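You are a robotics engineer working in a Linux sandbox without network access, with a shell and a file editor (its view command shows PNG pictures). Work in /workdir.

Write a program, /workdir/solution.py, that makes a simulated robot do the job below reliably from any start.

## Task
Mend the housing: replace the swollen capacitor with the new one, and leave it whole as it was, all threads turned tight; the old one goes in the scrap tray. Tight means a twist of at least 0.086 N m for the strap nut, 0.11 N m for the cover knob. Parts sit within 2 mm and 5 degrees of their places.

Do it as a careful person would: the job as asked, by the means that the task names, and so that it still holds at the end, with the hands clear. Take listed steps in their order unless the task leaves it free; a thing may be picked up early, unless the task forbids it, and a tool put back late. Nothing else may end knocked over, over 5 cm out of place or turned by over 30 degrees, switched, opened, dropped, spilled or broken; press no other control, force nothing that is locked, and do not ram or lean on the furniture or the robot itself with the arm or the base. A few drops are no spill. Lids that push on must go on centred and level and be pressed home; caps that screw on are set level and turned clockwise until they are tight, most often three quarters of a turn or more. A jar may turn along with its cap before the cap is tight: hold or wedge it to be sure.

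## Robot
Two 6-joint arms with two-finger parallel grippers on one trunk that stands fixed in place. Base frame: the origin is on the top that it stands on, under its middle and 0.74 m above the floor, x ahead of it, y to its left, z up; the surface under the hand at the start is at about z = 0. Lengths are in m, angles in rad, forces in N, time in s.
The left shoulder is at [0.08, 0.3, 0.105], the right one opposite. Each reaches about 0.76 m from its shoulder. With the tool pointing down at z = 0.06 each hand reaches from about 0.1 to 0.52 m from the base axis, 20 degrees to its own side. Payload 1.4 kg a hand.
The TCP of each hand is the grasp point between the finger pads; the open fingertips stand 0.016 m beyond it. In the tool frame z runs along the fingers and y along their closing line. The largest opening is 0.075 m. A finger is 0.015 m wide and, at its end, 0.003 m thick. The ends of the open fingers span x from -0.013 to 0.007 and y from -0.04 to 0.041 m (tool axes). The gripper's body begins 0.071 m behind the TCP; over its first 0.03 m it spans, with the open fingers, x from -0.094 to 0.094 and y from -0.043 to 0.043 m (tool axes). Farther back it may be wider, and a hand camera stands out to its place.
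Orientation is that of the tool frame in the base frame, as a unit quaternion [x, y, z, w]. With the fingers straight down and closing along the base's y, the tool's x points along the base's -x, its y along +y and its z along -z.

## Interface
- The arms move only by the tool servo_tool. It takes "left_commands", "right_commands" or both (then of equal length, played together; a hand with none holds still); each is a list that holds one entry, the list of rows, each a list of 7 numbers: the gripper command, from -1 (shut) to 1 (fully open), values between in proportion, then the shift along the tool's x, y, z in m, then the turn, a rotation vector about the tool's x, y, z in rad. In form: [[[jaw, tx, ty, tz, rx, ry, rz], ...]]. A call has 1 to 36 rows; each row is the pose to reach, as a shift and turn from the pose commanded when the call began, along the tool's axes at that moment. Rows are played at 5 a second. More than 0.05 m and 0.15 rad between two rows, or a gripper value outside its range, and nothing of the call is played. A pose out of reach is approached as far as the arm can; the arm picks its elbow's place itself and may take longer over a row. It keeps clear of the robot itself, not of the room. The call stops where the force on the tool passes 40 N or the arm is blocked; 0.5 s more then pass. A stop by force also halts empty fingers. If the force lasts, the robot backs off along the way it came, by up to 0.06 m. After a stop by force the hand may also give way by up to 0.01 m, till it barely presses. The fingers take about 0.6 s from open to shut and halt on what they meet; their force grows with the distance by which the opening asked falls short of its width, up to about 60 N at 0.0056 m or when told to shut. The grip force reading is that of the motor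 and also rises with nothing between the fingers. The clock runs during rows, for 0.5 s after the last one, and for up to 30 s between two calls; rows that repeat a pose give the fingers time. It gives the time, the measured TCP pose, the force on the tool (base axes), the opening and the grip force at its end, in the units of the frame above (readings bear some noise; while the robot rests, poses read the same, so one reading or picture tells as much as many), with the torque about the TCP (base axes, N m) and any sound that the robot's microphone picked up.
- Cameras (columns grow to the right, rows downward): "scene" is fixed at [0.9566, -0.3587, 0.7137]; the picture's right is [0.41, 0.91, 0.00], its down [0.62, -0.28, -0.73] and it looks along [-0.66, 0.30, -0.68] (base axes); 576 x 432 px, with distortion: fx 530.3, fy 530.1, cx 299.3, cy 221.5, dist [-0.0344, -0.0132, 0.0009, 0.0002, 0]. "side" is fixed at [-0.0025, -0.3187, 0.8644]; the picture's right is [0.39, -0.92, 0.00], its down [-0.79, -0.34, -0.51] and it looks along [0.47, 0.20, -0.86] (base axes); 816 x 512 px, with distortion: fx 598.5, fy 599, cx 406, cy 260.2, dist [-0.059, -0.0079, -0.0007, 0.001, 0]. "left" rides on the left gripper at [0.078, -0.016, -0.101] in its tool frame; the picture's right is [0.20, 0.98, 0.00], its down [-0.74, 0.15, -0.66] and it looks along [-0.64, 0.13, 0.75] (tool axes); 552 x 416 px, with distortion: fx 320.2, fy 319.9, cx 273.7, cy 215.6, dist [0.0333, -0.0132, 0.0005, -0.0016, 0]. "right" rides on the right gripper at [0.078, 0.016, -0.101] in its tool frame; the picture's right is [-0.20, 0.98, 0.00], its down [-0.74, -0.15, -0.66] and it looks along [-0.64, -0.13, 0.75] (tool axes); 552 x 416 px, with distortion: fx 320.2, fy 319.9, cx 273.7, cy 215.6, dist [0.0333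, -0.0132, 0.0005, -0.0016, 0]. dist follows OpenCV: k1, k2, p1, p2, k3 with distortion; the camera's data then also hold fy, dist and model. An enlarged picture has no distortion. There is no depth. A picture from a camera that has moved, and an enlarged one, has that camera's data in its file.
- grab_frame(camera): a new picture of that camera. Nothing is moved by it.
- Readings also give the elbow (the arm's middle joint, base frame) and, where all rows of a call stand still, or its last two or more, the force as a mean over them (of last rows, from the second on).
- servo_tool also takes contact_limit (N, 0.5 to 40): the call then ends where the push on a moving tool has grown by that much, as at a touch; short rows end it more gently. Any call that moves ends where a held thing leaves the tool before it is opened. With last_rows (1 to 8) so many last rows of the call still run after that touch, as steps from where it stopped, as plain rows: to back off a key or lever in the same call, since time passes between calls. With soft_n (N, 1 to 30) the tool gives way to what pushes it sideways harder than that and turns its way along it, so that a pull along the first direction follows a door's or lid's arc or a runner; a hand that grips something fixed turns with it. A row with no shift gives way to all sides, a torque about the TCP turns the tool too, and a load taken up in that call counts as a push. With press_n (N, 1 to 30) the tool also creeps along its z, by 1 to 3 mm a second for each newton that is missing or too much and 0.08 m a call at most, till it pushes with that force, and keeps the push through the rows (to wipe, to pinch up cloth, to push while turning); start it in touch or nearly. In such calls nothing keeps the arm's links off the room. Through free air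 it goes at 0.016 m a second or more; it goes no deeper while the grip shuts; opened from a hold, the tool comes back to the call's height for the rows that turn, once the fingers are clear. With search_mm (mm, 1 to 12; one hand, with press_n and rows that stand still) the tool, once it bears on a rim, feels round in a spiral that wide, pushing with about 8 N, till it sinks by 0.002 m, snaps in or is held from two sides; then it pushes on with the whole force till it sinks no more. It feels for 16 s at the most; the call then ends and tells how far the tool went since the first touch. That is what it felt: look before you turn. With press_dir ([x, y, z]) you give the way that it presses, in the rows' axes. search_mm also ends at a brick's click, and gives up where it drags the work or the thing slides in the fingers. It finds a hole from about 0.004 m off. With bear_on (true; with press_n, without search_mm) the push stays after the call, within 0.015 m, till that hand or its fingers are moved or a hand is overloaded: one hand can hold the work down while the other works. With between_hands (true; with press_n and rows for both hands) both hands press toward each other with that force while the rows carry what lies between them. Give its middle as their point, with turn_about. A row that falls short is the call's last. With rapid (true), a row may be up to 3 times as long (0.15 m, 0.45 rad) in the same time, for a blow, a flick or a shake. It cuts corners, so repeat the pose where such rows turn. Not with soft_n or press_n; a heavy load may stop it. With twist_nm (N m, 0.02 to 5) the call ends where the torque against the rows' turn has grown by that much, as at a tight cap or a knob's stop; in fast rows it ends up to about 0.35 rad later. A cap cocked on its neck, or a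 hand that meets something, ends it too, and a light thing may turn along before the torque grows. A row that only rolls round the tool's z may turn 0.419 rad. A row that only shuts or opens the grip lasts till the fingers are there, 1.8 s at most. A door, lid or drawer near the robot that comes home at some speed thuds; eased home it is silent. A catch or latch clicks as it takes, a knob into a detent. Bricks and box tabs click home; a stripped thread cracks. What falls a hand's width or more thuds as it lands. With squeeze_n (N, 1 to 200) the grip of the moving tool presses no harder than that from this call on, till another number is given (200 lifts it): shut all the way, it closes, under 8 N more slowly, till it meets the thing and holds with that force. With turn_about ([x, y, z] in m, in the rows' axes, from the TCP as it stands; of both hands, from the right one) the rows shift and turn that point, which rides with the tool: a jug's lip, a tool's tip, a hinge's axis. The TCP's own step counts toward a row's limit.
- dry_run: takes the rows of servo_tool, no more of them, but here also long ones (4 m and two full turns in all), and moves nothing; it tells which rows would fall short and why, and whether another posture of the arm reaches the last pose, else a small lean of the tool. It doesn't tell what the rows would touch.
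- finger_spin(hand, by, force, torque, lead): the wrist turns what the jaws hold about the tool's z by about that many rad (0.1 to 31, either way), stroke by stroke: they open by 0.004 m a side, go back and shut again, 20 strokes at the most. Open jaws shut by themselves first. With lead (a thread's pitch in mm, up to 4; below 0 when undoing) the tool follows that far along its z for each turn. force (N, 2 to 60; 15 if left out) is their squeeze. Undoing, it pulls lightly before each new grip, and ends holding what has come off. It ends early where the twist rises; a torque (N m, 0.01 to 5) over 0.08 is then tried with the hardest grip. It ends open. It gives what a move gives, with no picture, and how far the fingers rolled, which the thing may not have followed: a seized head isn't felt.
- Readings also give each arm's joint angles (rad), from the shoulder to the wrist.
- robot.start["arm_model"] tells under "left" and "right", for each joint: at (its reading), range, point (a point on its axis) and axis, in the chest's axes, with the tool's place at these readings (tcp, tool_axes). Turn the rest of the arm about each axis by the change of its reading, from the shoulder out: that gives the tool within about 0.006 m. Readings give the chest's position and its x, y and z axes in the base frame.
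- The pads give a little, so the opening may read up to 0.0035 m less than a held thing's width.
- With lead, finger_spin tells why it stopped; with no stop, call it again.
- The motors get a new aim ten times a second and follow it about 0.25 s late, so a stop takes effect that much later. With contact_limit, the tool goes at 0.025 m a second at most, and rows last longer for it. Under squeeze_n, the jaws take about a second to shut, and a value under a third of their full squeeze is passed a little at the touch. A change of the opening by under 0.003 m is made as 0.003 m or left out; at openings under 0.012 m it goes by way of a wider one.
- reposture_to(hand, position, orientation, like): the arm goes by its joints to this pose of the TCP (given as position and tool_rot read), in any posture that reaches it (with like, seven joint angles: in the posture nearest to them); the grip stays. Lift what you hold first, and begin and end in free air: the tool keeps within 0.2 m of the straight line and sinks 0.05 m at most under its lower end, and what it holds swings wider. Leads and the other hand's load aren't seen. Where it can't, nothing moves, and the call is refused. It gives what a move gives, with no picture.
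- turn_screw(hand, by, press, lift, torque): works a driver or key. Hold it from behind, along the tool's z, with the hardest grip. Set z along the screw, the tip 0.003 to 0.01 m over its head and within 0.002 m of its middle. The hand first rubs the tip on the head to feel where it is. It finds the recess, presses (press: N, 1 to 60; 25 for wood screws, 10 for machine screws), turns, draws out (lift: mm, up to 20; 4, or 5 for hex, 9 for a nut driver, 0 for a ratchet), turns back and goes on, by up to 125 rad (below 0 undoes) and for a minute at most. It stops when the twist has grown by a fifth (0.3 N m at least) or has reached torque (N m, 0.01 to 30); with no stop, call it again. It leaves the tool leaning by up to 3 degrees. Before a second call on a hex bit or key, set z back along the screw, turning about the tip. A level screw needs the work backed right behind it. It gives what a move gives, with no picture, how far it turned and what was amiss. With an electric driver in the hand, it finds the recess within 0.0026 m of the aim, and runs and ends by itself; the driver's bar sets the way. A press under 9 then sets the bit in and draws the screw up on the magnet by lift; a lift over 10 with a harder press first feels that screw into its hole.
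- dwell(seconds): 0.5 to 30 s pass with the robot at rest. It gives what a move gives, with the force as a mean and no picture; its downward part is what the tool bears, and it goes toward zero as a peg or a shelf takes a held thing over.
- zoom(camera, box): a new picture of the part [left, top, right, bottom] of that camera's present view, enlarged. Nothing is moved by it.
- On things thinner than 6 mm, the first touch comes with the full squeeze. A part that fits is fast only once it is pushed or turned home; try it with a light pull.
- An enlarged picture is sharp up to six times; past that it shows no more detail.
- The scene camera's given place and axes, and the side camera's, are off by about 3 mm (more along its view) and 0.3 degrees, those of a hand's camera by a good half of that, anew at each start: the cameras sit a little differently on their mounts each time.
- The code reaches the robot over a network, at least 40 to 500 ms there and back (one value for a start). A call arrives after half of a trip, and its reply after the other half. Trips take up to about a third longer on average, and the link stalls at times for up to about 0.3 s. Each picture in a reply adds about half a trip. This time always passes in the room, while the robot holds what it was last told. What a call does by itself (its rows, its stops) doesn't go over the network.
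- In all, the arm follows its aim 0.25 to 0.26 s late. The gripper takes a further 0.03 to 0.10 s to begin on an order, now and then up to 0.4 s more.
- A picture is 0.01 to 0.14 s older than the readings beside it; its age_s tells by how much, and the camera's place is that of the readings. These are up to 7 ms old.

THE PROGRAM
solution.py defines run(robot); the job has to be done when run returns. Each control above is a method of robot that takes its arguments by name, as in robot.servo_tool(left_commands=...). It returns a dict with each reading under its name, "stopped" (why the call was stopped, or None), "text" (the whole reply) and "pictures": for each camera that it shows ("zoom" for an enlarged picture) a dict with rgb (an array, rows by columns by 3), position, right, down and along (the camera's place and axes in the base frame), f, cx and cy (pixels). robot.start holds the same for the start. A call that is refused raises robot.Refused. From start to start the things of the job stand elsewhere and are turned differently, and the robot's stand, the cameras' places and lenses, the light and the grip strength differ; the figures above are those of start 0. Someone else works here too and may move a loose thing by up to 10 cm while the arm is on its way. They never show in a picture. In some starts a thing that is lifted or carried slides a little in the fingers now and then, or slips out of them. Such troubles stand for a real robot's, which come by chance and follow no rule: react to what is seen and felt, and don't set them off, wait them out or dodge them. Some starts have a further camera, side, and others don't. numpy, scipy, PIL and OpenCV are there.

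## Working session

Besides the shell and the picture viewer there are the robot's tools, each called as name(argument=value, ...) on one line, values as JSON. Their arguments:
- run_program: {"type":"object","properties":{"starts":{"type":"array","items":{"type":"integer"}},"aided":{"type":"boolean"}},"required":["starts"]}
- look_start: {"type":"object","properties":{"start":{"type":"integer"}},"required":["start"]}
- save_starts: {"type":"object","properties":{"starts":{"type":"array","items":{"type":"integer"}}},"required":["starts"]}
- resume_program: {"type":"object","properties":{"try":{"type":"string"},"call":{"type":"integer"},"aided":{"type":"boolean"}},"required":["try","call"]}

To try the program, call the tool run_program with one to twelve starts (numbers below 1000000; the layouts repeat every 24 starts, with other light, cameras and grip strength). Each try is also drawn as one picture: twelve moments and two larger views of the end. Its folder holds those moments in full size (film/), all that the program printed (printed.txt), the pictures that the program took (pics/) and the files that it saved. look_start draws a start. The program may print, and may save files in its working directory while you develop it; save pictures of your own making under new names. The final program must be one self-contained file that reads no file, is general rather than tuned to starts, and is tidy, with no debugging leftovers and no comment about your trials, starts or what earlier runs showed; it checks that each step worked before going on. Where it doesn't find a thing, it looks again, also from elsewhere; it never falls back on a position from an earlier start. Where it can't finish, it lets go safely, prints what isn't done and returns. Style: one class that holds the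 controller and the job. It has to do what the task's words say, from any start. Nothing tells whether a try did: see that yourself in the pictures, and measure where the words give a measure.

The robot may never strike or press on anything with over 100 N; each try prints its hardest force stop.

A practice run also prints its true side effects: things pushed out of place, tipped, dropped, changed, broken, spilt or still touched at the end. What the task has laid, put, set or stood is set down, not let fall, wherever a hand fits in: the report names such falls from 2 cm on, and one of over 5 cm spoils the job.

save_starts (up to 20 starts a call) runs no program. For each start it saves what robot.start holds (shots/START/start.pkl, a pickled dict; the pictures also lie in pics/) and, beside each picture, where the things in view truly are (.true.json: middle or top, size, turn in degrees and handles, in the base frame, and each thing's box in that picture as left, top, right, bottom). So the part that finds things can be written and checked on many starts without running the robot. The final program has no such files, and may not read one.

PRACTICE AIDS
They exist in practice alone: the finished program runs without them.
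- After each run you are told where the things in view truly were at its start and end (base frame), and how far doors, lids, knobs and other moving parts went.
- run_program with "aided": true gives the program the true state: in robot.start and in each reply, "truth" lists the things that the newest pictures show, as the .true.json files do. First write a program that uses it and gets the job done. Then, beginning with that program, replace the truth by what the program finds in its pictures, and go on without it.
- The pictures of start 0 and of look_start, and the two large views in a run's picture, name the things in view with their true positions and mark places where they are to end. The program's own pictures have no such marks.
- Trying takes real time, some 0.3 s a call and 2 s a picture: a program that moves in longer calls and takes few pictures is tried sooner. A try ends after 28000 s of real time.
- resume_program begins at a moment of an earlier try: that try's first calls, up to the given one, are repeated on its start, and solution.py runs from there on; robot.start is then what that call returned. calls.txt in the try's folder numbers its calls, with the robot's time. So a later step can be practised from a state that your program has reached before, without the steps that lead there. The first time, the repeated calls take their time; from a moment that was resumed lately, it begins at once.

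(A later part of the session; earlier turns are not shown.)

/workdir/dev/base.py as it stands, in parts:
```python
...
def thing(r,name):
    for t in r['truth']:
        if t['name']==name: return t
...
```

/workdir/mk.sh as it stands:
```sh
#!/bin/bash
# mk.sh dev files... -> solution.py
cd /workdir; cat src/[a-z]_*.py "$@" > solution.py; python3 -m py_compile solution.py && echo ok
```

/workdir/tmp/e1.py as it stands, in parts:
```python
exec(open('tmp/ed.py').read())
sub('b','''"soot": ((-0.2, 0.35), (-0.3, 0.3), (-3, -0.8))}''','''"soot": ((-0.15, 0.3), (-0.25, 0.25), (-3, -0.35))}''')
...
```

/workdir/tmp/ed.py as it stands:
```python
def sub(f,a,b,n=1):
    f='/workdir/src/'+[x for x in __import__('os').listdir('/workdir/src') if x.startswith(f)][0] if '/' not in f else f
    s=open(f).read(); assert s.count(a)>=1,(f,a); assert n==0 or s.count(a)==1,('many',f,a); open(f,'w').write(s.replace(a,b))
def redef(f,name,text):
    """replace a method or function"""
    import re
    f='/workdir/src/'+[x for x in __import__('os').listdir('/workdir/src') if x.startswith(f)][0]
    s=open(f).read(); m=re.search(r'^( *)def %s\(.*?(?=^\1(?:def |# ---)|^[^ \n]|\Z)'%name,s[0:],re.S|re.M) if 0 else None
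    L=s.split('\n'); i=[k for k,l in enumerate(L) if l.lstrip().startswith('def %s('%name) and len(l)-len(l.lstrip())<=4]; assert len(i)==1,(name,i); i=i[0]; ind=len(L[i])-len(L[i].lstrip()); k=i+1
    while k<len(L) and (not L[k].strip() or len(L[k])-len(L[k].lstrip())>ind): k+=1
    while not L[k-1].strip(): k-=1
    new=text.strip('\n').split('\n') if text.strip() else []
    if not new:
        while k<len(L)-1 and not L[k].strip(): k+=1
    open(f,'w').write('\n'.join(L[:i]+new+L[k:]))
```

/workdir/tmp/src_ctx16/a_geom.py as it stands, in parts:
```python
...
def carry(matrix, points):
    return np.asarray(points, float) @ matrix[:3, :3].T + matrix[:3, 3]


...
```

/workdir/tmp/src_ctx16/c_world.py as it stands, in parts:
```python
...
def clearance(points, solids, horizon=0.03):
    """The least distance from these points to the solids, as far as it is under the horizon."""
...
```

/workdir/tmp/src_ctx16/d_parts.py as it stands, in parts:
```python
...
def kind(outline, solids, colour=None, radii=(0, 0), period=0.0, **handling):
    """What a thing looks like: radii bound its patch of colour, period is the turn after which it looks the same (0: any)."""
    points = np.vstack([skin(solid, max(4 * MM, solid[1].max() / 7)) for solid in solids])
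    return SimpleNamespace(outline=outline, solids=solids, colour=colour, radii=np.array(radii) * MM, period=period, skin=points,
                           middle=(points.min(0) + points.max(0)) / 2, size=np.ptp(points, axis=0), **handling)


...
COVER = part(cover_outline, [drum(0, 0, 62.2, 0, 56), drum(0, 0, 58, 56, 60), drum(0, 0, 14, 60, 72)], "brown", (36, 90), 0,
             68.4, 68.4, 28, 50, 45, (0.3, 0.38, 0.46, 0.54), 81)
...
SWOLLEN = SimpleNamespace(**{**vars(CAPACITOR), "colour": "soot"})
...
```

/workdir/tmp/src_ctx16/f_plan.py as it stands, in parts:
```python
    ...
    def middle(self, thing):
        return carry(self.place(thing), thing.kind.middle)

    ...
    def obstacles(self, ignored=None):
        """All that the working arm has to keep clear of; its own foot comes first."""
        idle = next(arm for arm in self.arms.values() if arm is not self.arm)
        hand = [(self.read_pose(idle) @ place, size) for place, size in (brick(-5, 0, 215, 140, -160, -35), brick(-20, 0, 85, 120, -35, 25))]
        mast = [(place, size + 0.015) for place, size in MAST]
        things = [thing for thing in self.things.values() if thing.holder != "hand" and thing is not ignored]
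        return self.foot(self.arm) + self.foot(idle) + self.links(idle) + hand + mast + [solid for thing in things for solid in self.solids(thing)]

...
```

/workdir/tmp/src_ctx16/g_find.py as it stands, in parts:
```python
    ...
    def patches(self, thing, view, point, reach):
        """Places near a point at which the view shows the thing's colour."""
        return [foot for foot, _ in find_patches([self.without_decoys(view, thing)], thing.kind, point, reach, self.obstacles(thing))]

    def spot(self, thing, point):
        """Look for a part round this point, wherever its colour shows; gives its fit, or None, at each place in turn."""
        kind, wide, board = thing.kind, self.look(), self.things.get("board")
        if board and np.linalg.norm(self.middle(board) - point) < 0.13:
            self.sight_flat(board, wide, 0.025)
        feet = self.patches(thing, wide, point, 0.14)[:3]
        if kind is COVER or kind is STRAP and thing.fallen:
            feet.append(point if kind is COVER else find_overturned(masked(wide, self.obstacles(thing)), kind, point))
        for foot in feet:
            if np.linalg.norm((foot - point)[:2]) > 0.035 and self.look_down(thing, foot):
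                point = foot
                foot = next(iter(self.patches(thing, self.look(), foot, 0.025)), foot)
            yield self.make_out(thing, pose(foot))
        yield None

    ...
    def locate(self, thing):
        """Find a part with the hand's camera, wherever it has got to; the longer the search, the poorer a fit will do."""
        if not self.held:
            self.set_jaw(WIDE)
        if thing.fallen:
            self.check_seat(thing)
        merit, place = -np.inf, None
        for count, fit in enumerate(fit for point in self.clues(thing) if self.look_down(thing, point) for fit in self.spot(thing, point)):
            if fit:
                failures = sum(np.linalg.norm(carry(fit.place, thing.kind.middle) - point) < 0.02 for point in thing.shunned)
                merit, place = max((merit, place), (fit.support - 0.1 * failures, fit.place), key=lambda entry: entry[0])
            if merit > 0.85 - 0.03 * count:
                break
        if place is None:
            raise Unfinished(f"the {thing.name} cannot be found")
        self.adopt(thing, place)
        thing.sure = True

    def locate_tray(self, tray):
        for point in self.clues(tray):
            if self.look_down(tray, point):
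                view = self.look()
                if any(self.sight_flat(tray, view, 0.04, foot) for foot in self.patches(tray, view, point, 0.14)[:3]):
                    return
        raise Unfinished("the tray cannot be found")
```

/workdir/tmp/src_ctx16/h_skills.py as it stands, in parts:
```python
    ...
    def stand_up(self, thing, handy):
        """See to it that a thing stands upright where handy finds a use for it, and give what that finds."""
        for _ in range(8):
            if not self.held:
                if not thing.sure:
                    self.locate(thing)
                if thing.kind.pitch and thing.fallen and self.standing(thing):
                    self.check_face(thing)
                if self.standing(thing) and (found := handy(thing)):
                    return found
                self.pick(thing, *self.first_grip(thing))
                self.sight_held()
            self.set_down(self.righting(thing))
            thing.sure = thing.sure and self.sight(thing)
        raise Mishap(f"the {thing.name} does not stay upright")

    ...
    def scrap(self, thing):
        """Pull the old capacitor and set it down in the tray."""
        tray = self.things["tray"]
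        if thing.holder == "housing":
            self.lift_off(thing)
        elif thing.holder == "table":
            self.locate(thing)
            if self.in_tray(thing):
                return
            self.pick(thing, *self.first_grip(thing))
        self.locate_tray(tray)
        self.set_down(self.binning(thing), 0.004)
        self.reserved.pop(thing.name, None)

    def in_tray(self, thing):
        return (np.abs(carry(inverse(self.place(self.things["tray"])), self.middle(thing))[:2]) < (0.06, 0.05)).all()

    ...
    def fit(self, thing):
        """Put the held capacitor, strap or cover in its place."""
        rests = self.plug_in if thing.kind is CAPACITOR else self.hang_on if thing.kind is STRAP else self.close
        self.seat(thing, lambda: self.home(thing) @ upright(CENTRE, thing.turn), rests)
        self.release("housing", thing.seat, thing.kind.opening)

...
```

```bash
cd /workdir; cat > tmp/e.py <<'EOF'
exec(open('tmp/ed.py').read())
sub('g','''                failures = sum(np.linalg.norm(carry(fit.place, thing.kind.middle) - point) < 0.02 for point in thing.shunned)
                merit, place = max((merit, place), (fit.support - 0.1 * failures, fit.place), key=lambda entry: entry[0])
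''','''                middle = carry(fit.place, thing.kind.middle)
                doubts = sum(np.linalg.norm(middle - point) < 0.02 for point in thing.shunned)
                doubts += 3 * (thing.kind is not COVER and clearance(middle[None], self.obstacles(thing)) < -0.002)
                merit, place = max((merit, place), (fit.support - 0.1 * doubts, fit.place), key=lambda entry: entry[0])
''')
sub('g',"feet = self.patches(thing, wide, point, 0.14)[:3]\n        if kind is COVER","feet = self.patches(thing, wide, point, 0.14)[:4 if kind is SWOLLEN else 3]\n        if kind is COVER")
sub('h','''        """Pull the old capacitor and set it down in the tray."""''','''        """Pull the old capacitor and set it down in the tray; if it has fallen in, it is left so only where the hand cannot get hold of it."""''')
sub('h','''            self.locate(thing)
            if self.in_tray(thing):
                return
''','''            self.locate_tray(tray)
            self.locate(thing)
            if self.in_tray(thing) and len(thing.shunned) > 1:
                return
''')
EOF
python3 tmp/e.py; grep -n "shunned" src/*.py; cat tmp/b.sh; cat dev/mix.py | head -120
```

```text
src/d_parts.py:152:                           fallen=False, shunned=[])
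src/g_find.py:300:                doubts = sum(np.linalg.norm(middle - point) < 0.02 for point in thing.shunned)
src/h_skills.py:13:        thing.holder, thing.shunned, self.held = "hand", [], thing
src/h_skills.py:23:            thing.shunned.append(self.middle(thing))
src/h_skills.py:131:        thing.shunned.append(self.middle(thing))
src/h_skills.py:307:            if self.in_tray(thing) and len(thing.shunned) > 1:
cd /workdir; for d in runs/$1_start*; do echo "-- ${d#runs/} $(tail -1 $d/trace.txt) mis>60: $(grep -o "mis [0-9]*" $d/trace.txt | awk '$2>60{printf $2" "}') press: $(grep -c 'hang_on' $d/trace.txt)/$(grep -c 'plug_in' $d/trace.txt)/$(grep -c 'rests$' $d/trace.txt)/$(grep -c ' close$' $d/trace.txt) grasps $(grep -c ' grasp ' $d/trace.txt)"; grep -E '!!|DROP' $d/trace.txt | cut -c1-150; done


# ---- development only
import pickle, time, traceback, glob, io, os, gzip
np.set_printoptions(precision=1, suppress=True, linewidth=170)
KINDS={k:globals()[k] for k in 'HOUSING TRAY BOARD LEAFLET COVER KNOB NUT STRAP CAPACITOR SWOLLEN'.split()}
class Pk(pickle.Pickler):
    def persistent_id(s,o): return next((k for k,v in KINDS.items() if v is o),None)
class Un(pickle.Unpickler):
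    def persistent_load(s,k): return KINDS[k]
class Cut(Exception): pass
class Proxy:
    def __init__(s,robot): s.r=robot; s.start=robot.start; s.Refused=robot.Refused; s.n=0; s.truth={}
    def __getattr__(s,k):
        f=getattr(s.r,k)
        def g(**a):
            if s.n>MAXCALL: raise Cut()
            r=f(**a); s.n+=1
            for k,t in enumerate(r.get('truth') or []): s.truth[t['name']+(str(k%2) if 'nut' in t['name'] else '')]=t
            return r
        return g
FITS=[]; _fit=fit_shape
def fit_shape(views,shape,*a,**k):
    f=_fit(views,shape,*a,**k); f.view=views[0]; f.shape=shape; FITS.append(f); del FITS[:-200]; return f
TRACE=open('trace.txt','w'); LOG=open('log.pkl','wb'); LASTV=[None]
def record(*x): Pk(LOG).dump(x); LOG.flush()
class Dev(Job):
    def __init__(s,robot,resume=None):
        robot=Proxy(robot); s.first=0; s.nv=0; s.t0=time.time()
        if resume:
            d=Un(gzip.open('/workdir/runs/%s/%d.ck'%resume,'rb')).load(); robot.start=dict(robot.start,**d.pop('start')); robot.n=d.pop('n'); vars(s).update(dict(barred=[],sounds='',leeway=.033),**d); [(vars(t).setdefault('misses',0),vars(t).setdefault('shunned',[]),vars(t).setdefault('doubts',0),vars(t).setdefault('fallen',True if t.holder=='table' and t.local is not None and (t.local[2,2]<.7 or not t.sure) else False)) for t in s.things.values()]; s.robot=robot; s.first=resume[1]+(resume[0]<'039' and resume[1]>2)
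            for a in s.arms.values(): a.skin=hand_skin(a.mount)
            s.cells=lattice((0.15, 0), 0.7, 0.005); vars(s).setdefault('beyond',s.bare&False)
        else: super().__init__(robot)
    def log(s,*a): print('%d %.0f'%(s.robot.n,s.reading['t']),*a,file=TRACE,flush=True)
    def checkpoint(s,name):
        d={k:v for k,v in vars(s).items() if k not in('robot','t0','cells')}; d['reading']={k:v for k,v in s.reading.items() if k!='pictures'}
        for a in s.arms.values(): a.lens.rgb=a.lens.image=a.lens.blind=None
        with gzip.open('%s.ck'%name,'wb',1) as f: Pk(f).dump(dict(d,start=dict(s.robot.start,pictures=dict.fromkeys(s.robot.start['pictures'])),n=s.robot.n))
    def steps(s):
        def wrap_(k,words,step):
            def f(*a):
                if s.first<=k:
                    s.first=k+1; s.checkpoint(k); s.log('== STEP',k,words,'real %.0f'%(time.time()-s.t0))
                try: return step(*a)
                except (Mishap,Unfinished) as e:
                    s.log('!!',type(e).__name__,str(e)[:90],'@','>'.join(x.name for x in traceback.extract_tb(e.__traceback__)[1:] if x.name not in('g','f'))); s.checkpoint(100+s.robot.n); raise
            return f
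        return [(w,wrap_(k,w,st),*n) for k,(w,st,*n) in enumerate(super().steps())][s.first:LAST]
    def look(s,*a,**k):
        v=super().look(*a,**k); v.n=s.nv=s.nv+1; v.call=s.robot.n; LASTV[0]=v
        d={k:x for k,x in vars(v).items() if k not in('image','rgb','blind')}
        record('view',dict(d,rgb=cv2.imencode('.png',v.rgb)[1],blind=cv2.imencode('.png',v.blind)[1],mount=s.camera_mount(),truth=s.robot.truth)); return v
    def command(s,rows,bound=False,**o):
        try: return super().command(rows,bound,**o)
        finally:
            r=s.reading; h=s.arm.side; extra=[l for l in r['text'].split('\n') if 'heard' in l or 'short' in l]
            record('call',dict(n=s.robot.n,side=h,rows=rows,o=o,tool=s.tool(),lead=s.arm.lead,housing=s.housing(),rd={k:v for k,v in r.items() if k not in('pictures','truth')}))
            if extra or r['stopped'] and 'torque grew' not in r['stopped']: s.log('   call',str(r['stopped'])[:70],*[x[-90:] for x in extra],'F',np.array(r[h+'_wrist_force']))
    def play(s,path,jaw=None,**o):
        who=sys._getframe(1).f_code.co_name; who='lift' if who=='draw_back' and sys._getframe(3).f_code.co_name=='draw_out' else 'seat' if who=='slide' and sys._getframe(2).f_code.co_name=='seat' else who
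        if DROP and s.held and len(path)>1+(who=='approach') and who in('approach','lift','seat'):
            if not hasattr(s,'rng'): s.rng=np.random.default_rng(int(s.robot.start['pictures']['scene']['rgb'].sum())+SEED if s.robot.start['pictures']['scene'] else SEED); s.drops=0
            if s.drops<DROP['most'] and s.rng.random()<DROP.get(s.held.name.split()[0],0)*DROP.get(who,1):
                s.drops+=1; k=s.rng.integers(1,len(path)); super().play(path[:k]); s.log(' DROP',who,s.held.name,s.middle(s.held)*1e3)
                s.robot.servo_tool(**{s.arm.side+'_commands':[[[jaw_for(s.gap()+.008),0,0,0,0,0,0]]]}); s.set_jaw(); s.set_jaw(); path=path[k:]
        return super().play(path,jaw,**o)
    def press(s,goal,depth,*a,**k):
        h=super().press(goal,depth,*a,**k); s.log('  press %.0f -> %.1f'%(depth*1e3,h*1e3),'off',difference(s.tool(),goal)[:2]*1e3,'F',s.value('wrist_force'),sys._getframe(1).f_code.co_name); return h
    def follow(s,poses,**o):
        r=super().follow(poses,**o)
        if sys._getframe(1).f_code.co_name=='close': s.log('  rock h %.1f'%((s.tool()[2,3]-poses[-1][2,3])*1e3+1),'F',s.value('wrist_force'))
        return r
    def grasp(s,t,w):
        s.log(' grasp',t.name,'lean %.0f r %.0f elbow %.2f'%(np.arccos(-s.tool()[2,2])/DEG,s.reach(s.tool()[:3,3])*1e3,s.joints()[2]),'tip',carry(inverse(s.place(t))@s.tool(),TIP)*1e3,(inverse(s.place(t))@s.tool())[:3,1]*100)
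        super().grasp(t,w); s.log('   gap %.1f/%.1f'%(s.gap()*1e3,w*1e3))
    def missed(s,t,w): s.log('   MISS gap %.1f/%.1f'%(s.gap()*1e3,w*1e3)); super().missed(t,w)
    def reach_into(s,t,aim): s.log('  reach_into'); super().reach_into(t,aim)
    def turning_range(s,t):
        r=super().turning_range(t); s.log('  range lean %.2f span %.2f'%(r[0],r[2]-r[1])); return r
    def release(s,holder,place,o):
        s.log(' release',s.held.name,holder,place[:3,3]*1e3,'tilt %.0f'%(np.arccos(min(1,place[2,2]))/DEG)); super().release(holder,place,o)
    def stroke(s,t,grip,a,b,rise,pull=0.0,*x,**k):
        r=super().stroke(t,grip,a,b,rise,pull,*x,**k); d=carry(s.tool(),TIP)-s.place_on_thread(t)-t.kind.hold*EZ
        s.log('  %s %.2f pull %.0f raised %.1f d%s gap %.1f Tz %.2f'%('stroke' if k.get('bound') else 'back',s.hand_yaw()-a,pull*1e3,t.raised*1e3,d*1e3,s.gap()*1e3,s.value('wrist_torque')[2]),'STOP' if r else '')
        return r
import sys
def traced(name,what):
    def g(s,*a,**k):
        t=s.things['housing'] if what=='housing' else s.held if what=='held' else a[0] if what=='arg' else None
        if t and t.local is None: t=None; what_=None
        else: what_=what
        FITS.clear(); P=(t.local if what=='held' else s.place(t)) if t else None; r='raised'
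        try: r=getattr(Job,name)(s,*a,**k); return r
        finally:
            out=''; v=LASTV[0]
            if t: Q=r.place if hasattr(r,'place') else t.local if what=='held' else s.place(t); d=difference(Q,P); out='%s d%s r%s'%(t.name,d[:3]*1e3,d[3:]/DEG)
            F=[f for f in FITS if f.view.rgb is v.rgb]
            if F:
                f=r if hasattr(r,'place') and r.view.rgb is v.rgb else next((f for f in F if t and np.allclose(f.place[:3,3],t.local[:3,3])),None) or max(F[-(3 if name=='sight_seated' else 12):],key=lambda f:f.support)
                im=v.rgb.copy(); im[v.blind>0]=(im[v.blind>0]*.7+[40,0,40]).astype(np.uint8)
                for u in trace(f.view,f.shape,f.place)[1]: cv2.circle(im,tuple(np.round(u*16).astype(int)),16,(0,255,0),-1,cv2.LINE_AA,4)
                cv2.imwrite('v%03d.jpg'%v.n,im[...,::-1]); out+=' sup %.2f n%d v%d'%(f.support,f.count,v.n)
            if t and v: record('sight',dict(fn=name,name=t.name,kind=t.kind,prior=P,after=Q,v=v.n,square=getattr(t,'square',None)))
            if what_ in('arg','housing'):
                m=carry(Q,t.kind.middle); c=[x for n,x in s.robot.truth.items() if 'centre' in x and {'old':'swollen','housing':'brown'}.get(t.name.split()[0],t.name.split()[0]) in n and not(t.name=='cover' and 'knob' in n)]
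                if c:
                    x=min(c,key=lambda x:np.linalg.norm(m-x['centre'])); out+=' err%s'%((m-x['centre'])*1e3).round()
                    if x['tilt'] or Q[2,2]<.99: out+=' tilt %.0f/%.0f'%(np.arccos(min(1,Q[2,2]))/DEG,x['tilt'])
            if what=='housing' and s.sightings: out+=' mis %.0f'%s.sightings[-1].misfit
            s.log('  '+name,'-> %.2f'%r.support if hasattr(r,'place') else 'None' if r is None and name=='make_out' else '' if r is True or r is np.True_ or r is None else 'h %.1f tilt %.1f'%(r[0]*1e3,r[1]/DEG) if isinstance(r,tuple) else str(r),out); FITS.clear()
    setattr(Dev,name,g)
for n,w in(('sight_housing','housing'),('scan_housing','housing'),('sight_held','held'),('sight','arg'),('make_out','arg'),('locate','arg'),('locate_tray','arg'),('sight_flat','arg'),('find_camera',None),('check_face','arg'),('check_seat','arg'),('sight_seated','arg')):
    if hasattr(Job,n): traced(n,w)
RESUME=None; LAST=None; DROP=None; SEED=1; MAXCALL=1e9
def run(robot):
    j=Dev(robot,RESUME)
    try: j.mend()
    except Cut: pass
    finally: j.log('== END')
```

```bash
cd /workdir; echo "MAXCALL=1800; DROP=dict(nut=.15,knob=.2,strap=.2,new=.1,old=.25,cover=.45,lift=.7,seat=.3,most=3)" > tmp/cfg.py; ./mk.sh dev/mix.py tmp/cfg.py; python3 -c "import solution"
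```

```text
ok
```

run_program(starts=[184,185,191,194], aided=true)

```text
start 184: the program ran to its end; ended at 923 s after 476 calls; force stops 0; side effects: sw scrap was pushed out of place; sw worn was dropped, not set down; sw scrap was dropped, not set down; picture: runs/066_start184/film.png
truly, at the start (base frame, m): brown switch housing middle [0.376, -0.137, 0.049], turned -17.0 degrees; housing cover middle [0.376, -0.137, 0.052], turned -17.0 degrees; new capacitor middle [0.67, -0.077, 0.021], turned 40.0 degrees; cover knob middle [0.376, -0.137, 0.097], turned -17.0 degrees; scrap top [0.13, -0.075, 0.004], turned -9.0 degrees; switch housing leaflet middle [0.406, 0.135, 0.133], turned 8.0 degrees; scrap tray middle [0.13, -0.075, 0.015], turned -9.0 degrees; spares board middle [0.692, -0.102, 0.01], turned 36.0 degrees
truly, at the end (base frame, m): brown switch housing middle [0.376, -0.137, 0.049], turned -17.0 degrees; capacitor strap middle [0.352, -0.279, 0.007], turned -87.0 degrees; housing cover middle [0.254, -0.22, 0.036], turned 6.0 degrees; new capacitor middle [0.23, -0.13, 0.01], turned -166.0 degrees; strap nut middle [0.284, -0.099, 0.006], turned 138.0 degrees; strap nut middle [0.393, -0.226, 0.006], turned 109.0 degrees; cover knob middle [0.28, -0.06, 0.009], turned -40.0 degrees; swollen capacitor middle [-0.411, 0.182, -0.726], turned -97.0 degrees; scrap top [-0.374, 0.163, -0.736], turned 128.0 degrees; switch housing leaflet middle [0.406, 0.135, 0.133], turned 8.0 degrees
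Trying again: the new capacitor slipped out of the fingers.
Trying again: the new capacitor is not where it was.
Trying again: the new capacitor is not where it was.
Trying again: the old capacitor slipped out of the fingers.
Trying again: the old capacitor slipped out of the fingers.
Trying again: the old capacitor did not come to rest on the table.
Trying again: the old capacitor slipped out of the fingers.
Stopped: the tray cannot be found. Not done: put the old capacitor in the tray; fit the new capacitor; fit the strap; fit the nut 2; fit the nut 1; fit the cover; fit the knob; clear the hands.

start 185: the program ran to its end; ended at 1608 s after 868 calls; force stops 0; side effects: none; picture: runs/066_start185/film.png
truly, at the start (base frame, m): brown switch housing middle [0.378, -0.184, 0.049], turned 69.0 degrees; housing cover middle [0.378, -0.184, 0.052], turned 69.0 degrees; new capacitor middle [0.696, -0.151, 0.013], turned -2.0 degrees; cover knob middle [0.378, -0.184, 0.097], turned 69.0 degrees; scrap top [0.145, -0.111, 0.004], turned 4.0 degrees; switch housing leaflet middle [0.461, 0.14, 0.133], turned -11.0 degrees; scrap tray middle [0.145, -0.111, 0.015], turned 4.0 degrees; spares board middle [0.705, -0.075, 0.01], turned 0.0 degrees
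truly, at the end (base frame, m): brown switch housing middle [0.378, -0.184, 0.049], turned 69.0 degrees; capacitor strap middle [0.406, -0.194, 0.062], turned 69.0 degrees; housing cover middle [0.377, -0.184, 0.052], turned 73.0 degrees; strap nut middle [0.396, -0.223, 0.064], turned 147.0 degrees; strap nut middle [0.418, -0.165, 0.064], turned -174.0 degrees; cover knob middle [0.378, -0.184, 0.097], turned -118.0 degrees; swollen capacitor middle [0.143, -0.112, 0.023], turned 159.0 degrees; scrap top [0.145, -0.111, 0.004], turned 4.0 degrees; switch housing leaflet middle [0.461, 0.14, 0.133], turned -11.0 degrees; scrap tray middle [0.145, -0.111, 0.015], turned 4.0 degrees
Trying again: the nut 2 slipped out of the fingers.
Trying again: the strap is not where it was.
Trying again: the strap slipped out of the fingers.
Trying again: the nut 2 does not go onto its seat.
Trying again: the nut 2 slipped out of the fingers.
The capacitor is replaced and the housing is closed and tight.

start 191: the program ran to its end; ended at 976 s after 603 calls; force stops 1, the hardest at 42 N; side effects: sw strap on the floor; picture: runs/066_start191/film.png
truly, at the start (base frame, m): brown switch housing middle [0.347, -0.234, 0.049], turned -7.0 degrees; housing cover middle [0.347, -0.234, 0.052], turned -7.0 degrees; new capacitor middle [0.709, -0.121, 0.023], turned 47.0 degrees; cover knob middle [0.347, -0.234, 0.097], turned -7.0 degrees; scrap top [0.18, -0.122, 0.004], turned -5.0 degrees; switch housing leaflet middle [0.334, 0.139, 0.133], turned 8.0 degrees; scrap tray middle [0.18, -0.122, 0.015], turned -5.0 degrees; spares board middle [0.676, -0.11, 0.01], turned 26.0 degrees
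truly, at the end (base frame, m): brown switch housing middle [0.346, -0.235, 0.049], turned -7.0 degrees; housing cover middle [0.339, -0.077, 0.036], turned 17.0 degrees; new capacitor middle [0.41, -0.15, 0.019], turned 52.0 degrees; strap nut middle [0.273, -0.162, 0.006], turned 129.0 degrees; strap nut middle [0.255, -0.226, 0.006], turned 15.0 degrees; cover knob middle [0.462, -0.197, 0.009], turned 1.0 degrees; swollen capacitor middle [0.343, -0.266, 0.037], turned -7.0 degrees; scrap top [0.17, -0.136, 0.004], turned -18.0 degrees; switch housing leaflet middle [0.334, 0.139, 0.133], turned 8.0 degrees; scrap tray middle [0.17, -0.136, 0.015], turned -18.0 degrees
Trying again: the strap slipped out of the fingers.
Trying again: a move was cut short: stopped in row 1 (right hand): the force on the tool passed its limit at 42 N (the readings are from after the stop); the commanded pose is now the measured one.
Trying again: the fingers missed the strap.
Trying again: the fingers missed the strap.
Trying again: the fingers missed the strap.
Trying again: the fingers missed the strap.
Trying again: the fingers missed the strap.
Trying again: the fingers missed the strap.
Trying again: the strap is not where it was.
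Trying again: the strap is not where it was.
Trying again: the fingers missed the strap.
Trying again: the fingers missed the strap.
Stopped: the fingers missed the strap. Not done: take the strap off; put the old capacitor in the tray; fit the new capacitor; fit the strap; fit the nut 2; fit the nut 1; fit the cover; fit the knob; clear the hands.

start 194: the program ran to its end; ended at 1631 s after 856 calls; force stops 1, the hardest at 40 N; side effects: none; picture: runs/066_start194/film.png
truly, at the start (base frame, m): brown switch housing middle [0.352, -0.219, 0.049], turned 27.0 degrees; housing cover middle [0.352, -0.219, 0.052], turned 27.0 degrees; new capacitor middle [0.666, -0.16, 0.017], turned -8.0 degrees; cover knob middle [0.352, -0.219, 0.097], turned 27.0 degrees; scrap top [0.151, -0.096, 0.004], turned -16.0 degrees; switch housing leaflet middle [0.492, 0.151, 0.133], turned 2.0 degrees; scrap tray middle [0.151, -0.096, 0.015], turned -16.0 degrees; spares board middle [0.71, -0.092, 0.01], turned -7.0 degrees
truly, at the end (base frame, m): brown switch housing middle [0.352, -0.219, 0.049], turned 26.0 degrees; capacitor strap middle [0.365, -0.247, 0.062], turned 27.0 degrees; housing cover middle [0.352, -0.219, 0.052], turned 38.0 degrees; strap nut middle [0.338, -0.26, 0.064], turned 114.0 degrees; strap nut middle [0.393, -0.233, 0.064], turned -159.0 degrees; cover knob middle [0.352, -0.219, 0.097], turned 152.0 degrees; swollen capacitor middle [0.147, -0.099, 0.023], turned -22.0 degrees; scrap top [0.149, -0.096, 0.004], turned -16.0 degrees; switch housing leaflet middle [0.492, 0.151, 0.133], turned 2.0 degrees; scrap tray middle [0.149, -0.096, 0.015], turned -16.0 degrees
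Trying again: the new capacitor slipped out of the fingers.
Trying again: the new capacitor lies otherwise than it seemed.
Trying again: the new capacitor lies otherwise than it seemed.
Trying again: the new capacitor lies otherwise than it seemed.
Trying again: the new capacitor slipped out of the fingers.
Trying again: the new capacitor slipped out of the fingers.
The capacitor is replaced and the housing is closed and tight.
```

```bash
cd /workdir; grep -n "STEP 10" runs/066_start184/trace.txt; sed -n '/STEP 10/,$p' runs/066_start184/trace.txt | cut -c1-190 | head -90
```

```text
189:344 651 == STEP 10 put the old capacitor in the tray real 396
344 651 == STEP 10 put the old capacitor in the tray real 396
344 651   reach_into
347 656   sight_housing  housing d[0.1 0.1 0. ] r[ 0.   0.  -0.2] sup 0.92 n430 v57 err[ 1. -0. -1.] mis 5
351 661   press 0 -> -0.7 off [0.3 0. ] F [0.5 1.5 1.4] reach_into
353 662  grasp old capacitor lean 6 r 334 elbow 1.71 tip [-0.3 -0.  30.9] [-100.     0.1    0.2]
354 664    gap 37.0/37.5
355 665    call None heard: pop F [-0.4 -0.3 -1.2]
357 669  DROP approach old capacitor [220.2 -78.6 123.9]
359 673   locate_tray raised tray d[0. 0. 0.] r[0. 0. 0.] err[-2.  2.  0.]
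359 673 !! Mishap the old capacitor slipped out of the fingers @ scrap>locate_tray>look_down>approach>play>set_jaw>play>play>command>command
361 674   sight_flat  tray d[-0.9  0.3  0. ] r[0.  0.  2.2] sup 0.68 n155 v58 err[-3.  2. -0.]
361 674   locate_tray  tray d[-0.9  0.3  0. ] r[0.  0.  2.2] err[-3.  2. -0.]
362 676   check_seat  old capacitor d[0. 0. 0.] r[0. 0. 0.] err[ -5. -10.   8.] tilt 0/90
365 678   make_out -> 0.98 old capacitor d[-8.1 25.9 10.1] r[92.4 18.8 46.8] sup 0.98 n138 v60 err[-1.  2. -0.] tilt 91/90
365 678   locate  old capacitor d[-8.1 25.9 10.1] r[92.4 18.8 46.8] err[-1.  2. -0.] tilt 91/90
368 685   sight  old capacitor d[ 0.4 -0.8  0.8] r[-2.6  0.8  1.2] sup 1.00 n76 v61 err[-0.  1.  1.] tilt 89/90
370 687   sight  old capacitor d[ 0.7 -0.1 -0.1] r[-0.2 -0.5 -0.5] sup 0.99 n77 v62 err[0. 1. 1.] tilt 89/90
375 692  grasp old capacitor lean 20 r 282 elbow 2.13 tip [-0.1  5.6 23.8] [-100.    -2.3    0. ]
376 694    gap 37.0/37.5
378 698  DROP approach old capacitor [170.9 -70.7  93.6]
380 701   locate_tray raised tray d[0. 0. 0.] r[0. 0. 0.] err[-5.  1. -0.]
380 701 !! Mishap the old capacitor slipped out of the fingers @ scrap>locate_tray>look_down>approach>play>set_jaw>play>play>command>command
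383 704   sight_flat  tray d[1.8 0.8 0. ] r[0.  0.  0.2] sup 0.69 n157 v63 err[-4.  2.  0.]
383 704   locate_tray  tray d[1.8 0.8 0. ] r[0.  0.  0.2] err[-4.  2.  0.]
384 706   check_seat  old capacitor d[0. 0. 0.] r[0. 0. 0.] err[-2.  9.  4.] tilt 0/90
387 707   make_out -> 1.00 old capacitor d[-17.2 -12.6  17. ] r[54.7 84.2 76.9] sup 1.00 n119 v65 err[-2.  2.  3.] tilt 90/90
387 707   locate  old capacitor d[-17.2 -12.6  17. ] r[-80.8  52.5 -61.3] err[-2.  2.  3.] tilt 90/90
390 713   sight  old capacitor d[-0.1 -0.6  0.2] r[0.3 0.3 0.1] sup 1.00 n106 v66 err[-2.  1.  3.] tilt 90/90
392 714   sight  old capacitor d[ 0.1  0.4 -0.1] r[-0.6 -0.5 -0.3] sup 1.00 n104 v67 err[-2.  2.  3.] tilt 90/90
398 721  grasp old capacitor lean 0 r 264 elbow 2.00 tip [-1.  -1.  19.2] [-39.1   0.3 -92. ]
399 727    gap 39.6/37.0
402 730   sight_flat False tray d[0. 0. 0.] r[0. 0. 0.] sup 0.38 n163 v68 err[  43.    8. -105.] tilt 0/2
402 730   sight_flat False tray d[0. 0. 0.] r[0. 0. 0.] sup 0.50 n109 v68 err[  43.    8. -105.] tilt 0/2
402 730   sight_flat False tray d[0. 0. 0.] r[0. 0. 0.] sup 0.33 n162 v68 err[  43.    8. -105.] tilt 0/2
406 733   sight_flat False tray d[0. 0. 0.] r[0. 0. 0.] sup 0.30 n160 v69 err[  81.    2. -106.] tilt 0/3
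406 733   sight_flat False tray d[0. 0. 0.] r[0. 0. 0.] sup 0.46 n106 v69 err[  81.    2. -106.] tilt 0/3
406 733   sight_flat False tray d[0. 0. 0.] r[0. 0. 0.] sup 0.30 n157 v69 err[  81.    2. -106.] tilt 0/3
408 738   sight_flat False tray d[0. 0. 0.] r[0. 0. 0.] sup 0.24 n109 v70 err[ 192.   15. -102.] tilt 0/30
408 738   sight_flat False tray d[0. 0. 0.] r[0. 0. 0.] sup 0.34 n125 v70 err[ 192.   15. -102.] tilt 0/30
408 738   sight_flat False tray d[0. 0. 0.] r[0. 0. 0.] sup 0.39 n174 v70 err[ 192.   15. -102.] tilt 0/30
413 750   sight_flat False tray d[0. 0. 0.] r[0. 0. 0.] sup 0.42 n113 v71 err[425. -35. -99.] tilt 0/14
413 750   sight_flat False tray d[0. 0. 0.] r[0. 0. 0.] sup 0.22 n195 v71 err[425. -35. -99.] tilt 0/14
413 750   sight_flat  tray d[-557.3  255.5    0. ] r[  0.    0.  -27.6] sup 0.64 n101 v71 err[-132.  220.  -99.] tilt 0/14
413 750   locate_tray  tray d[-557.3  255.5    0. ] r[  0.    0.  -27.6] err[-132.  220.  -99.] tilt 0/14
416 758   sight_held  old capacitor d[4.6 1.4 0.6] r[ 0.  -0.9  0.2] sup 0.70 n104 v72
421 764   press 4 -> -15.9 off [ 2.  -2.3] F [-2.8  2.8 -1.5] <genexpr>
423 767   press 9 -> -17.1 off [ 1.5 -1.1] F [-1.  -0.5 -1.3] <genexpr>
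425 769   press 14 -> -20.4 off [ 0.9 -0.6] F [-2.5  2.3 -1. ] <genexpr>
427 772 !! Mishap the old capacitor did not come to rest on the table @ scrap>set_down
432 780   sight_flat False tray d[0. 0. 0.] r[0. 0. 0.] sup 0.36 n96 v73 err[-93.  56. -42.] tilt 0/32
432 780   sight_flat False tray d[0. 0. 0.] r[0. 0. 0.] sup 0.38 n159 v73 err[-93.  56. -42.] tilt 0/32
432 780   sight_flat False tray d[0. 0. 0.] r[0. 0. 0.] sup 0.42 n152 v73 err[-93.  56. -42.] tilt 0/32
437 785   sight_flat False tray d[0. 0. 0.] r[0. 0. 0.] sup 0.35 n86 v74 err[-60.  24. -42.] tilt 0/41
437 785   sight_flat False tray d[0. 0. 0.] r[0. 0. 0.] sup 0.56 n128 v74 err[-60.  24. -42.] tilt 0/41
437 785   sight_flat False tray d[0. 0. 0.] r[0. 0. 0.] sup 0.53 n142 v74 err[-60.  24. -42.] tilt 0/41
440 790   sight_flat False tray d[0. 0. 0.] r[0. 0. 0.] sup 0.35 n90 v75 err[-134.   70.  -58.] tilt 0/26
440 790   sight_flat False tray d[0. 0. 0.] r[0. 0. 0.] sup 0.51 n113 v75 err[-134.   70.  -58.] tilt 0/26
440 790   sight_flat False tray d[0. 0. 0.] r[0. 0. 0.] sup 0.48 n148 v75 err[-134.   70.  -58.] tilt 0/26
444 795  DROP approach old capacitor [-358.9  136.1  109.5]
447 799   locate_tray raised tray d[0. 0. 0.] r[0. 0. 0.] err[-115.   55.  -58.] tilt 0/29
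447 799 !! Mishap the old capacitor slipped out of the fingers @ scrap>locate_tray>look_down>approach>play>set_jaw>play>play>command>command
475 914   locate_tray raised tray d[0. 0. 0.] r[0. 0. 0.] err[-115.   55.  -58.] tilt 0/29
475 914 !! Unfinished the tray cannot be found @ scrap>locate_tray
476 923 == END
```

View /workdir/runs/066_start184/film.png

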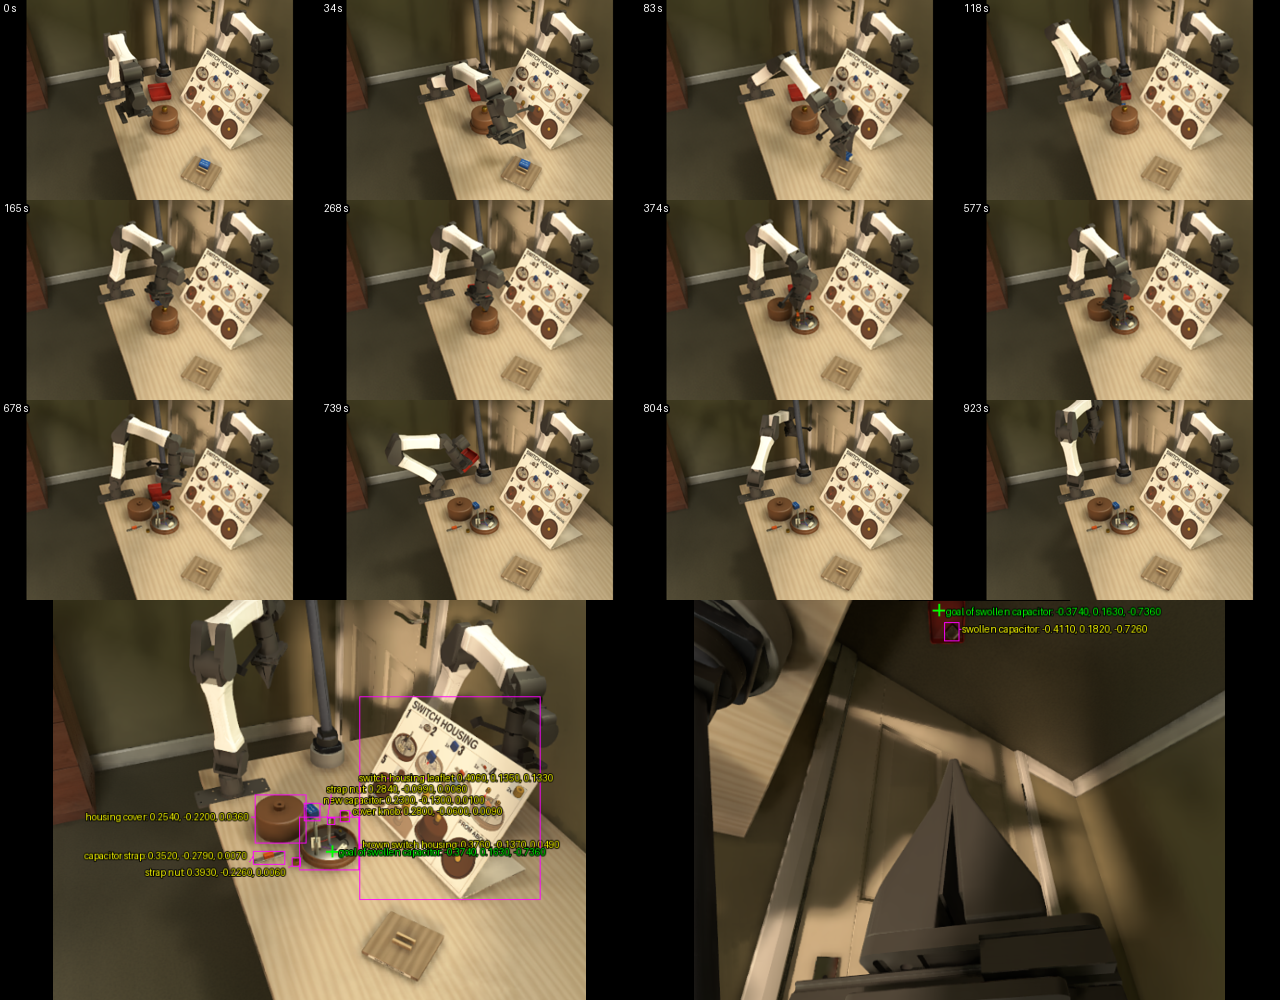

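```bash
cd /workdir; sed -n '/STEP 9/,$p' runs/066_start191/trace.txt | cut -c1-200 | head -70
```

```text
280 546 == STEP 9 take the strap off real 351
280 546   reach_into
283 551   sight_housing  housing d[-0.4 -0.   0. ] r[0.  0.  0.1] sup 0.86 n462 v40 err[ 2.  1. -1.] mis 17
286 554   press 0 -> 0.1 off [-1.7 -0.4] F [-0.9  0.   1.2] reach_into
288 556  grasp strap lean 6 r 286 elbow 1.92 tip [-0.6  0.1  8.4] [-100.    -0.2    0. ]
289 557    gap 23.4/23.5
292 561  DROP approach strap [ 345.7 -265.8  147.1]
294 565 !! Mishap the strap slipped out of the fingers @ take_off>park>set_down>approach>play>set_jaw>play>play>command>command
297 569   sight False strap d[0. 0. 0.] r[0. 0. 0.] sup 0.62 n140 v41 err[ 90. -39.  56.]
297 569   check_seat  strap d[-0.8  1.  55.3] r[ 0.   0.  -0.1] err[ 90. -39.  56.]
302 576   make_out None strap d[0. 0. 0.] r[0. 0. 0.] sup 0.65 n143 v44 err[ 90. -39.  56.]
305 580   make_out None strap d[0. 0. 0.] r[0. 0. 0.] sup 0.60 n139 v46 err[ 90. -39.  56.]
312 585   make_out None strap d[0. 0. 0.] r[0. 0. 0.] sup 0.41 n142 v49 err[ 90. -39.  56.]
315 588   make_out None strap d[0. 0. 0.] r[0. 0. 0.] sup 0.43 n116 v51 err[ 90. -39.  56.]
318 592   make_out None strap d[0. 0. 0.] r[0. 0. 0.] sup 0.75 n62 v53 err[ 90. -39.  56.]
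325 600   make_out None strap d[0. 0. 0.] r[0. 0. 0.] sup 0.40 n142 v56 err[ 90. -39.  56.]
329 603   make_out -> 0.78 strap d[-85.8 151.9 -55.2] r[ 81.1 -88.2 -61.7] sup 0.70 n108 v59 err[-20.  49.  -8.] tilt 110/0
329 603   locate  strap d[-86.6 152.8   0.1] r[ 81.2 -88.2 -61.7] err[-20.  49.  -8.] tilt 110/0
332 618   sight  strap d[0. 0. 0.] r[0. 0. 0.] sup 1.00 n0 v60 err[-20.  49.  -8.] tilt 110/0
334 619   sight  strap d[-1.8  0.9  0. ] r[0.2 2.3 0.2] sup 1.00 n31 v61 err[-22.  50.  -8.] tilt 108/0
345 631    call stopped in row 1 (right hand): the force on the tool passed its limit  F [-1.3 -0.2  3.5]
345 631 !! Mishap a move was cut short: stopped in row 1 (right hand): the force on the tool passed its limi @ take_off>stand_up>pick>settle>slide>play>play>command>command
350 642   sight  strap d[-1.7 -3.1  4.3] r[ 0.6  3.3 -1.2] sup 0.86 n139 v62 err[-24.  47.  -3.] tilt 105/0
352 644   sight  strap d[-2.   0.2  8.7] r[-0.5 -2.8  0. ] sup 0.88 n131 v63 err[-26.  48.   5.] tilt 108/0
356 648  grasp strap lean 9 r 262 elbow 2.13 tip [ 0.4 -0.3  6.4] [-1.8 14.6 98.9]
357 649    MISS gap 5.1/13.5
359 652 !! Mishap the fingers missed the strap @ take_off>stand_up>pick>grasp>grasp>missed>missed
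361 654   check_seat  strap d[0. 0. 0.] r[0. 0. 0.] err[-26.  48.   5.] tilt 108/0
367 659   make_out -> 0.92 strap d[ 0.2  1.3 -3.7] r[-8.3  5.6 -1.8] sup 0.92 n142 v67 err[-26.  49.   2.] tilt 103/0
370 664   make_out None strap d[0. 0. 0.] r[0. 0. 0.] sup 0.54 n147 v69 err[-26.  48.   5.] tilt 108/0
373 667   make_out None strap d[0. 0. 0.] r[0. 0. 0.] sup 0.81 n58 v71 err[-26.  48.   5.] tilt 108/0
373 667   locate  strap d[ 0.2  1.3 -3.7] r[-8.3  5.6 -1.8] err[-26.  49.   2.] tilt 103/0
376 674   sight  strap d[-1.  -1.9  5.1] r[ 1.  -1.8  0.3] sup 0.89 n137 v72 err[-27.  47.   7.] tilt 104/0
378 675   sight  strap d[-2.6 -7.8  8.3] r[ 0.1 -3.2 -0.1] sup 0.86 n136 v73 err[-29.  39.  15.] tilt 108/0
385 681  grasp strap lean 21 r 251 elbow 2.36 tip [0.6 5.1 5. ] [ 0.7 19.5 98.1]
386 684    MISS gap 3.1/13.5
388 686 !! Mishap the fingers missed the strap @ take_off>stand_up>pick>grasp>grasp>missed>missed
390 689   check_seat  strap d[0. 0. 0.] r[0. 0. 0.] err[-29.  39.  15.] tilt 108/0
395 693   make_out None strap d[0. 0. 0.] r[0. 0. 0.] sup 0.64 n146 v76 err[-29.  39.  15.] tilt 108/0
398 696   make_out None strap d[0. 0. 0.] r[0. 0. 0.] sup 0.68 n147 v78 err[-29.  39.  15.] tilt 108/0
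401 703   make_out None strap d[0. 0. 0.] r[0. 0. 0.] sup 0.56 n158 v80 err[-29.  39.  15.] tilt 108/0
408 710   make_out None strap d[0. 0. 0.] r[0. 0. 0.] sup 0.62 n113 v83 err[-29.  39.  15.] tilt 108/0
414 716   make_out -> 0.78 strap d[-129.8   15.9  -18.2] r[10.6 10.5  2.3] sup 0.78 n143 v87 err[-159.   55.   -2.] tilt 96/0
414 716   locate  strap d[-129.8   15.9  -18.2] r[10.6 10.5  2.3] err[-159.   55.   -2.] tilt 96/0
417 724   sight  strap d[  1.4 -14.4  -1.8] r[ 0.1 -3.9  0.1] sup 0.85 n143 v88 err[-158.   41.   -4.] tilt 100/0
419 726   sight  strap d[-1.8 -3.9  9.3] r[-0.1 -0.7  0. ] sup 0.72 n129 v89 err[-160.   37.    5.] tilt 101/0
426 734  grasp strap lean 3 r 182 elbow 2.32 tip [0.  5.8 5.5] [-2.2 12.8 99.1]
427 737    MISS gap 2.7/13.5
429 740 !! Mishap the fingers missed the strap @ take_off>stand_up>pick>grasp>grasp>missed>missed
431 742   check_seat  strap d[0. 0. 0.] r[0. 0. 0.] err[-160.   37.    5.] tilt 101/0
436 746   make_out None strap d[0. 0. 0.] r[0. 0. 0.] sup 0.64 n140 v92 err[-160.   37.    5.] tilt 101/0
439 750   make_out None strap d[0. 0. 0.] r[0. 0. 0.] sup 0.65 n141 v94 err[-160.   37.    5.] tilt 101/0
443 753   make_out -> 0.77 strap d[ 0.1 19.  10.3] r[-7.8  0.9 -1.6] sup 0.77 n141 v97 err[-160.   56.   15.] tilt 100/0
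443 753   locate  strap d[ 0.1 19.  10.3] r[-7.8  0.9 -1.6] err[-160.   56.   15.] tilt 100/0
446 760   sight  strap d[ 1.5  2.1 -0. ] r[-0.7 -9.3 -0.1] sup 0.79 n142 v98 err[-158.   58.   14.] tilt 110/0
448 764   sight  strap d[  7.7   2.7 -15.7] r[-0.3 -2.1 -0.1] sup 0.90 n142 v99 err[-150.   61.   -2.] tilt 112/0
455 770  grasp strap lean 5 r 208 elbow 2.24 tip [0.6 2.3 5.6] [-28.   26.5  92.3]
456 774    MISS gap 2.7/13.5
459 778 !! Mishap the fingers missed the strap @ take_off>stand_up>pick>grasp>grasp>missed>missed
461 780   check_seat  strap d[0. 0. 0.] r[0. 0. 0.] err[-150.   61.   -2.] tilt 112/0
467 784   make_out -> 0.70 strap d[ 64.2 -87.    2.6] r[-7.8  3.7 74.5] sup 0.93 n143 v103 err[-64.  31.   2.] tilt 105/0
471 789   make_out -> 0.89 strap d[114.  -61.7  13.4] r[-10.9   8.7 -18.6] sup 0.82 n87 v106 err[-36.   0.  12.] tilt 106/0
471 789   locate  strap d[114.  -61.7  13.4] r[-10.9   8.7 -18.6] err[-36.   0.  12.] tilt 106/0
474 797   sight  strap d[ 3.9  4.  -7. ] r[0.6 1.  0.1] sup 0.94 n107 v107 err[-32.   4.   6.] tilt 105/0
476 799   sight  strap d[-2.7 -2.9  7. ] r[-0.3 -2.4 -0. ] sup 0.95 n96 v108 err[-35.   1.  12.] tilt 107/0
480 803  grasp strap lean 13 r 224 elbow 2.36 tip [-0.3  0.3  6.1] [ 3.3 15.4 98.7]
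481 805    MISS gap 4.3/13.5
483 808 !! Mishap the fingers missed the strap @ take_off>stand_up>pick>grasp>grasp>missed>missed
485 810   check_seat  strap d[0. 0. 0.] r[0. 0. 0.] err[-35.   1.  12.] tilt 107/0
491 814   make_out -> 0.90 strap d[-22.7  81.6 -16. ] r[16.5  8.  95. ] sup 0.90 n144 v112 err[-53.  75.  -4.] tilt 107/0
```

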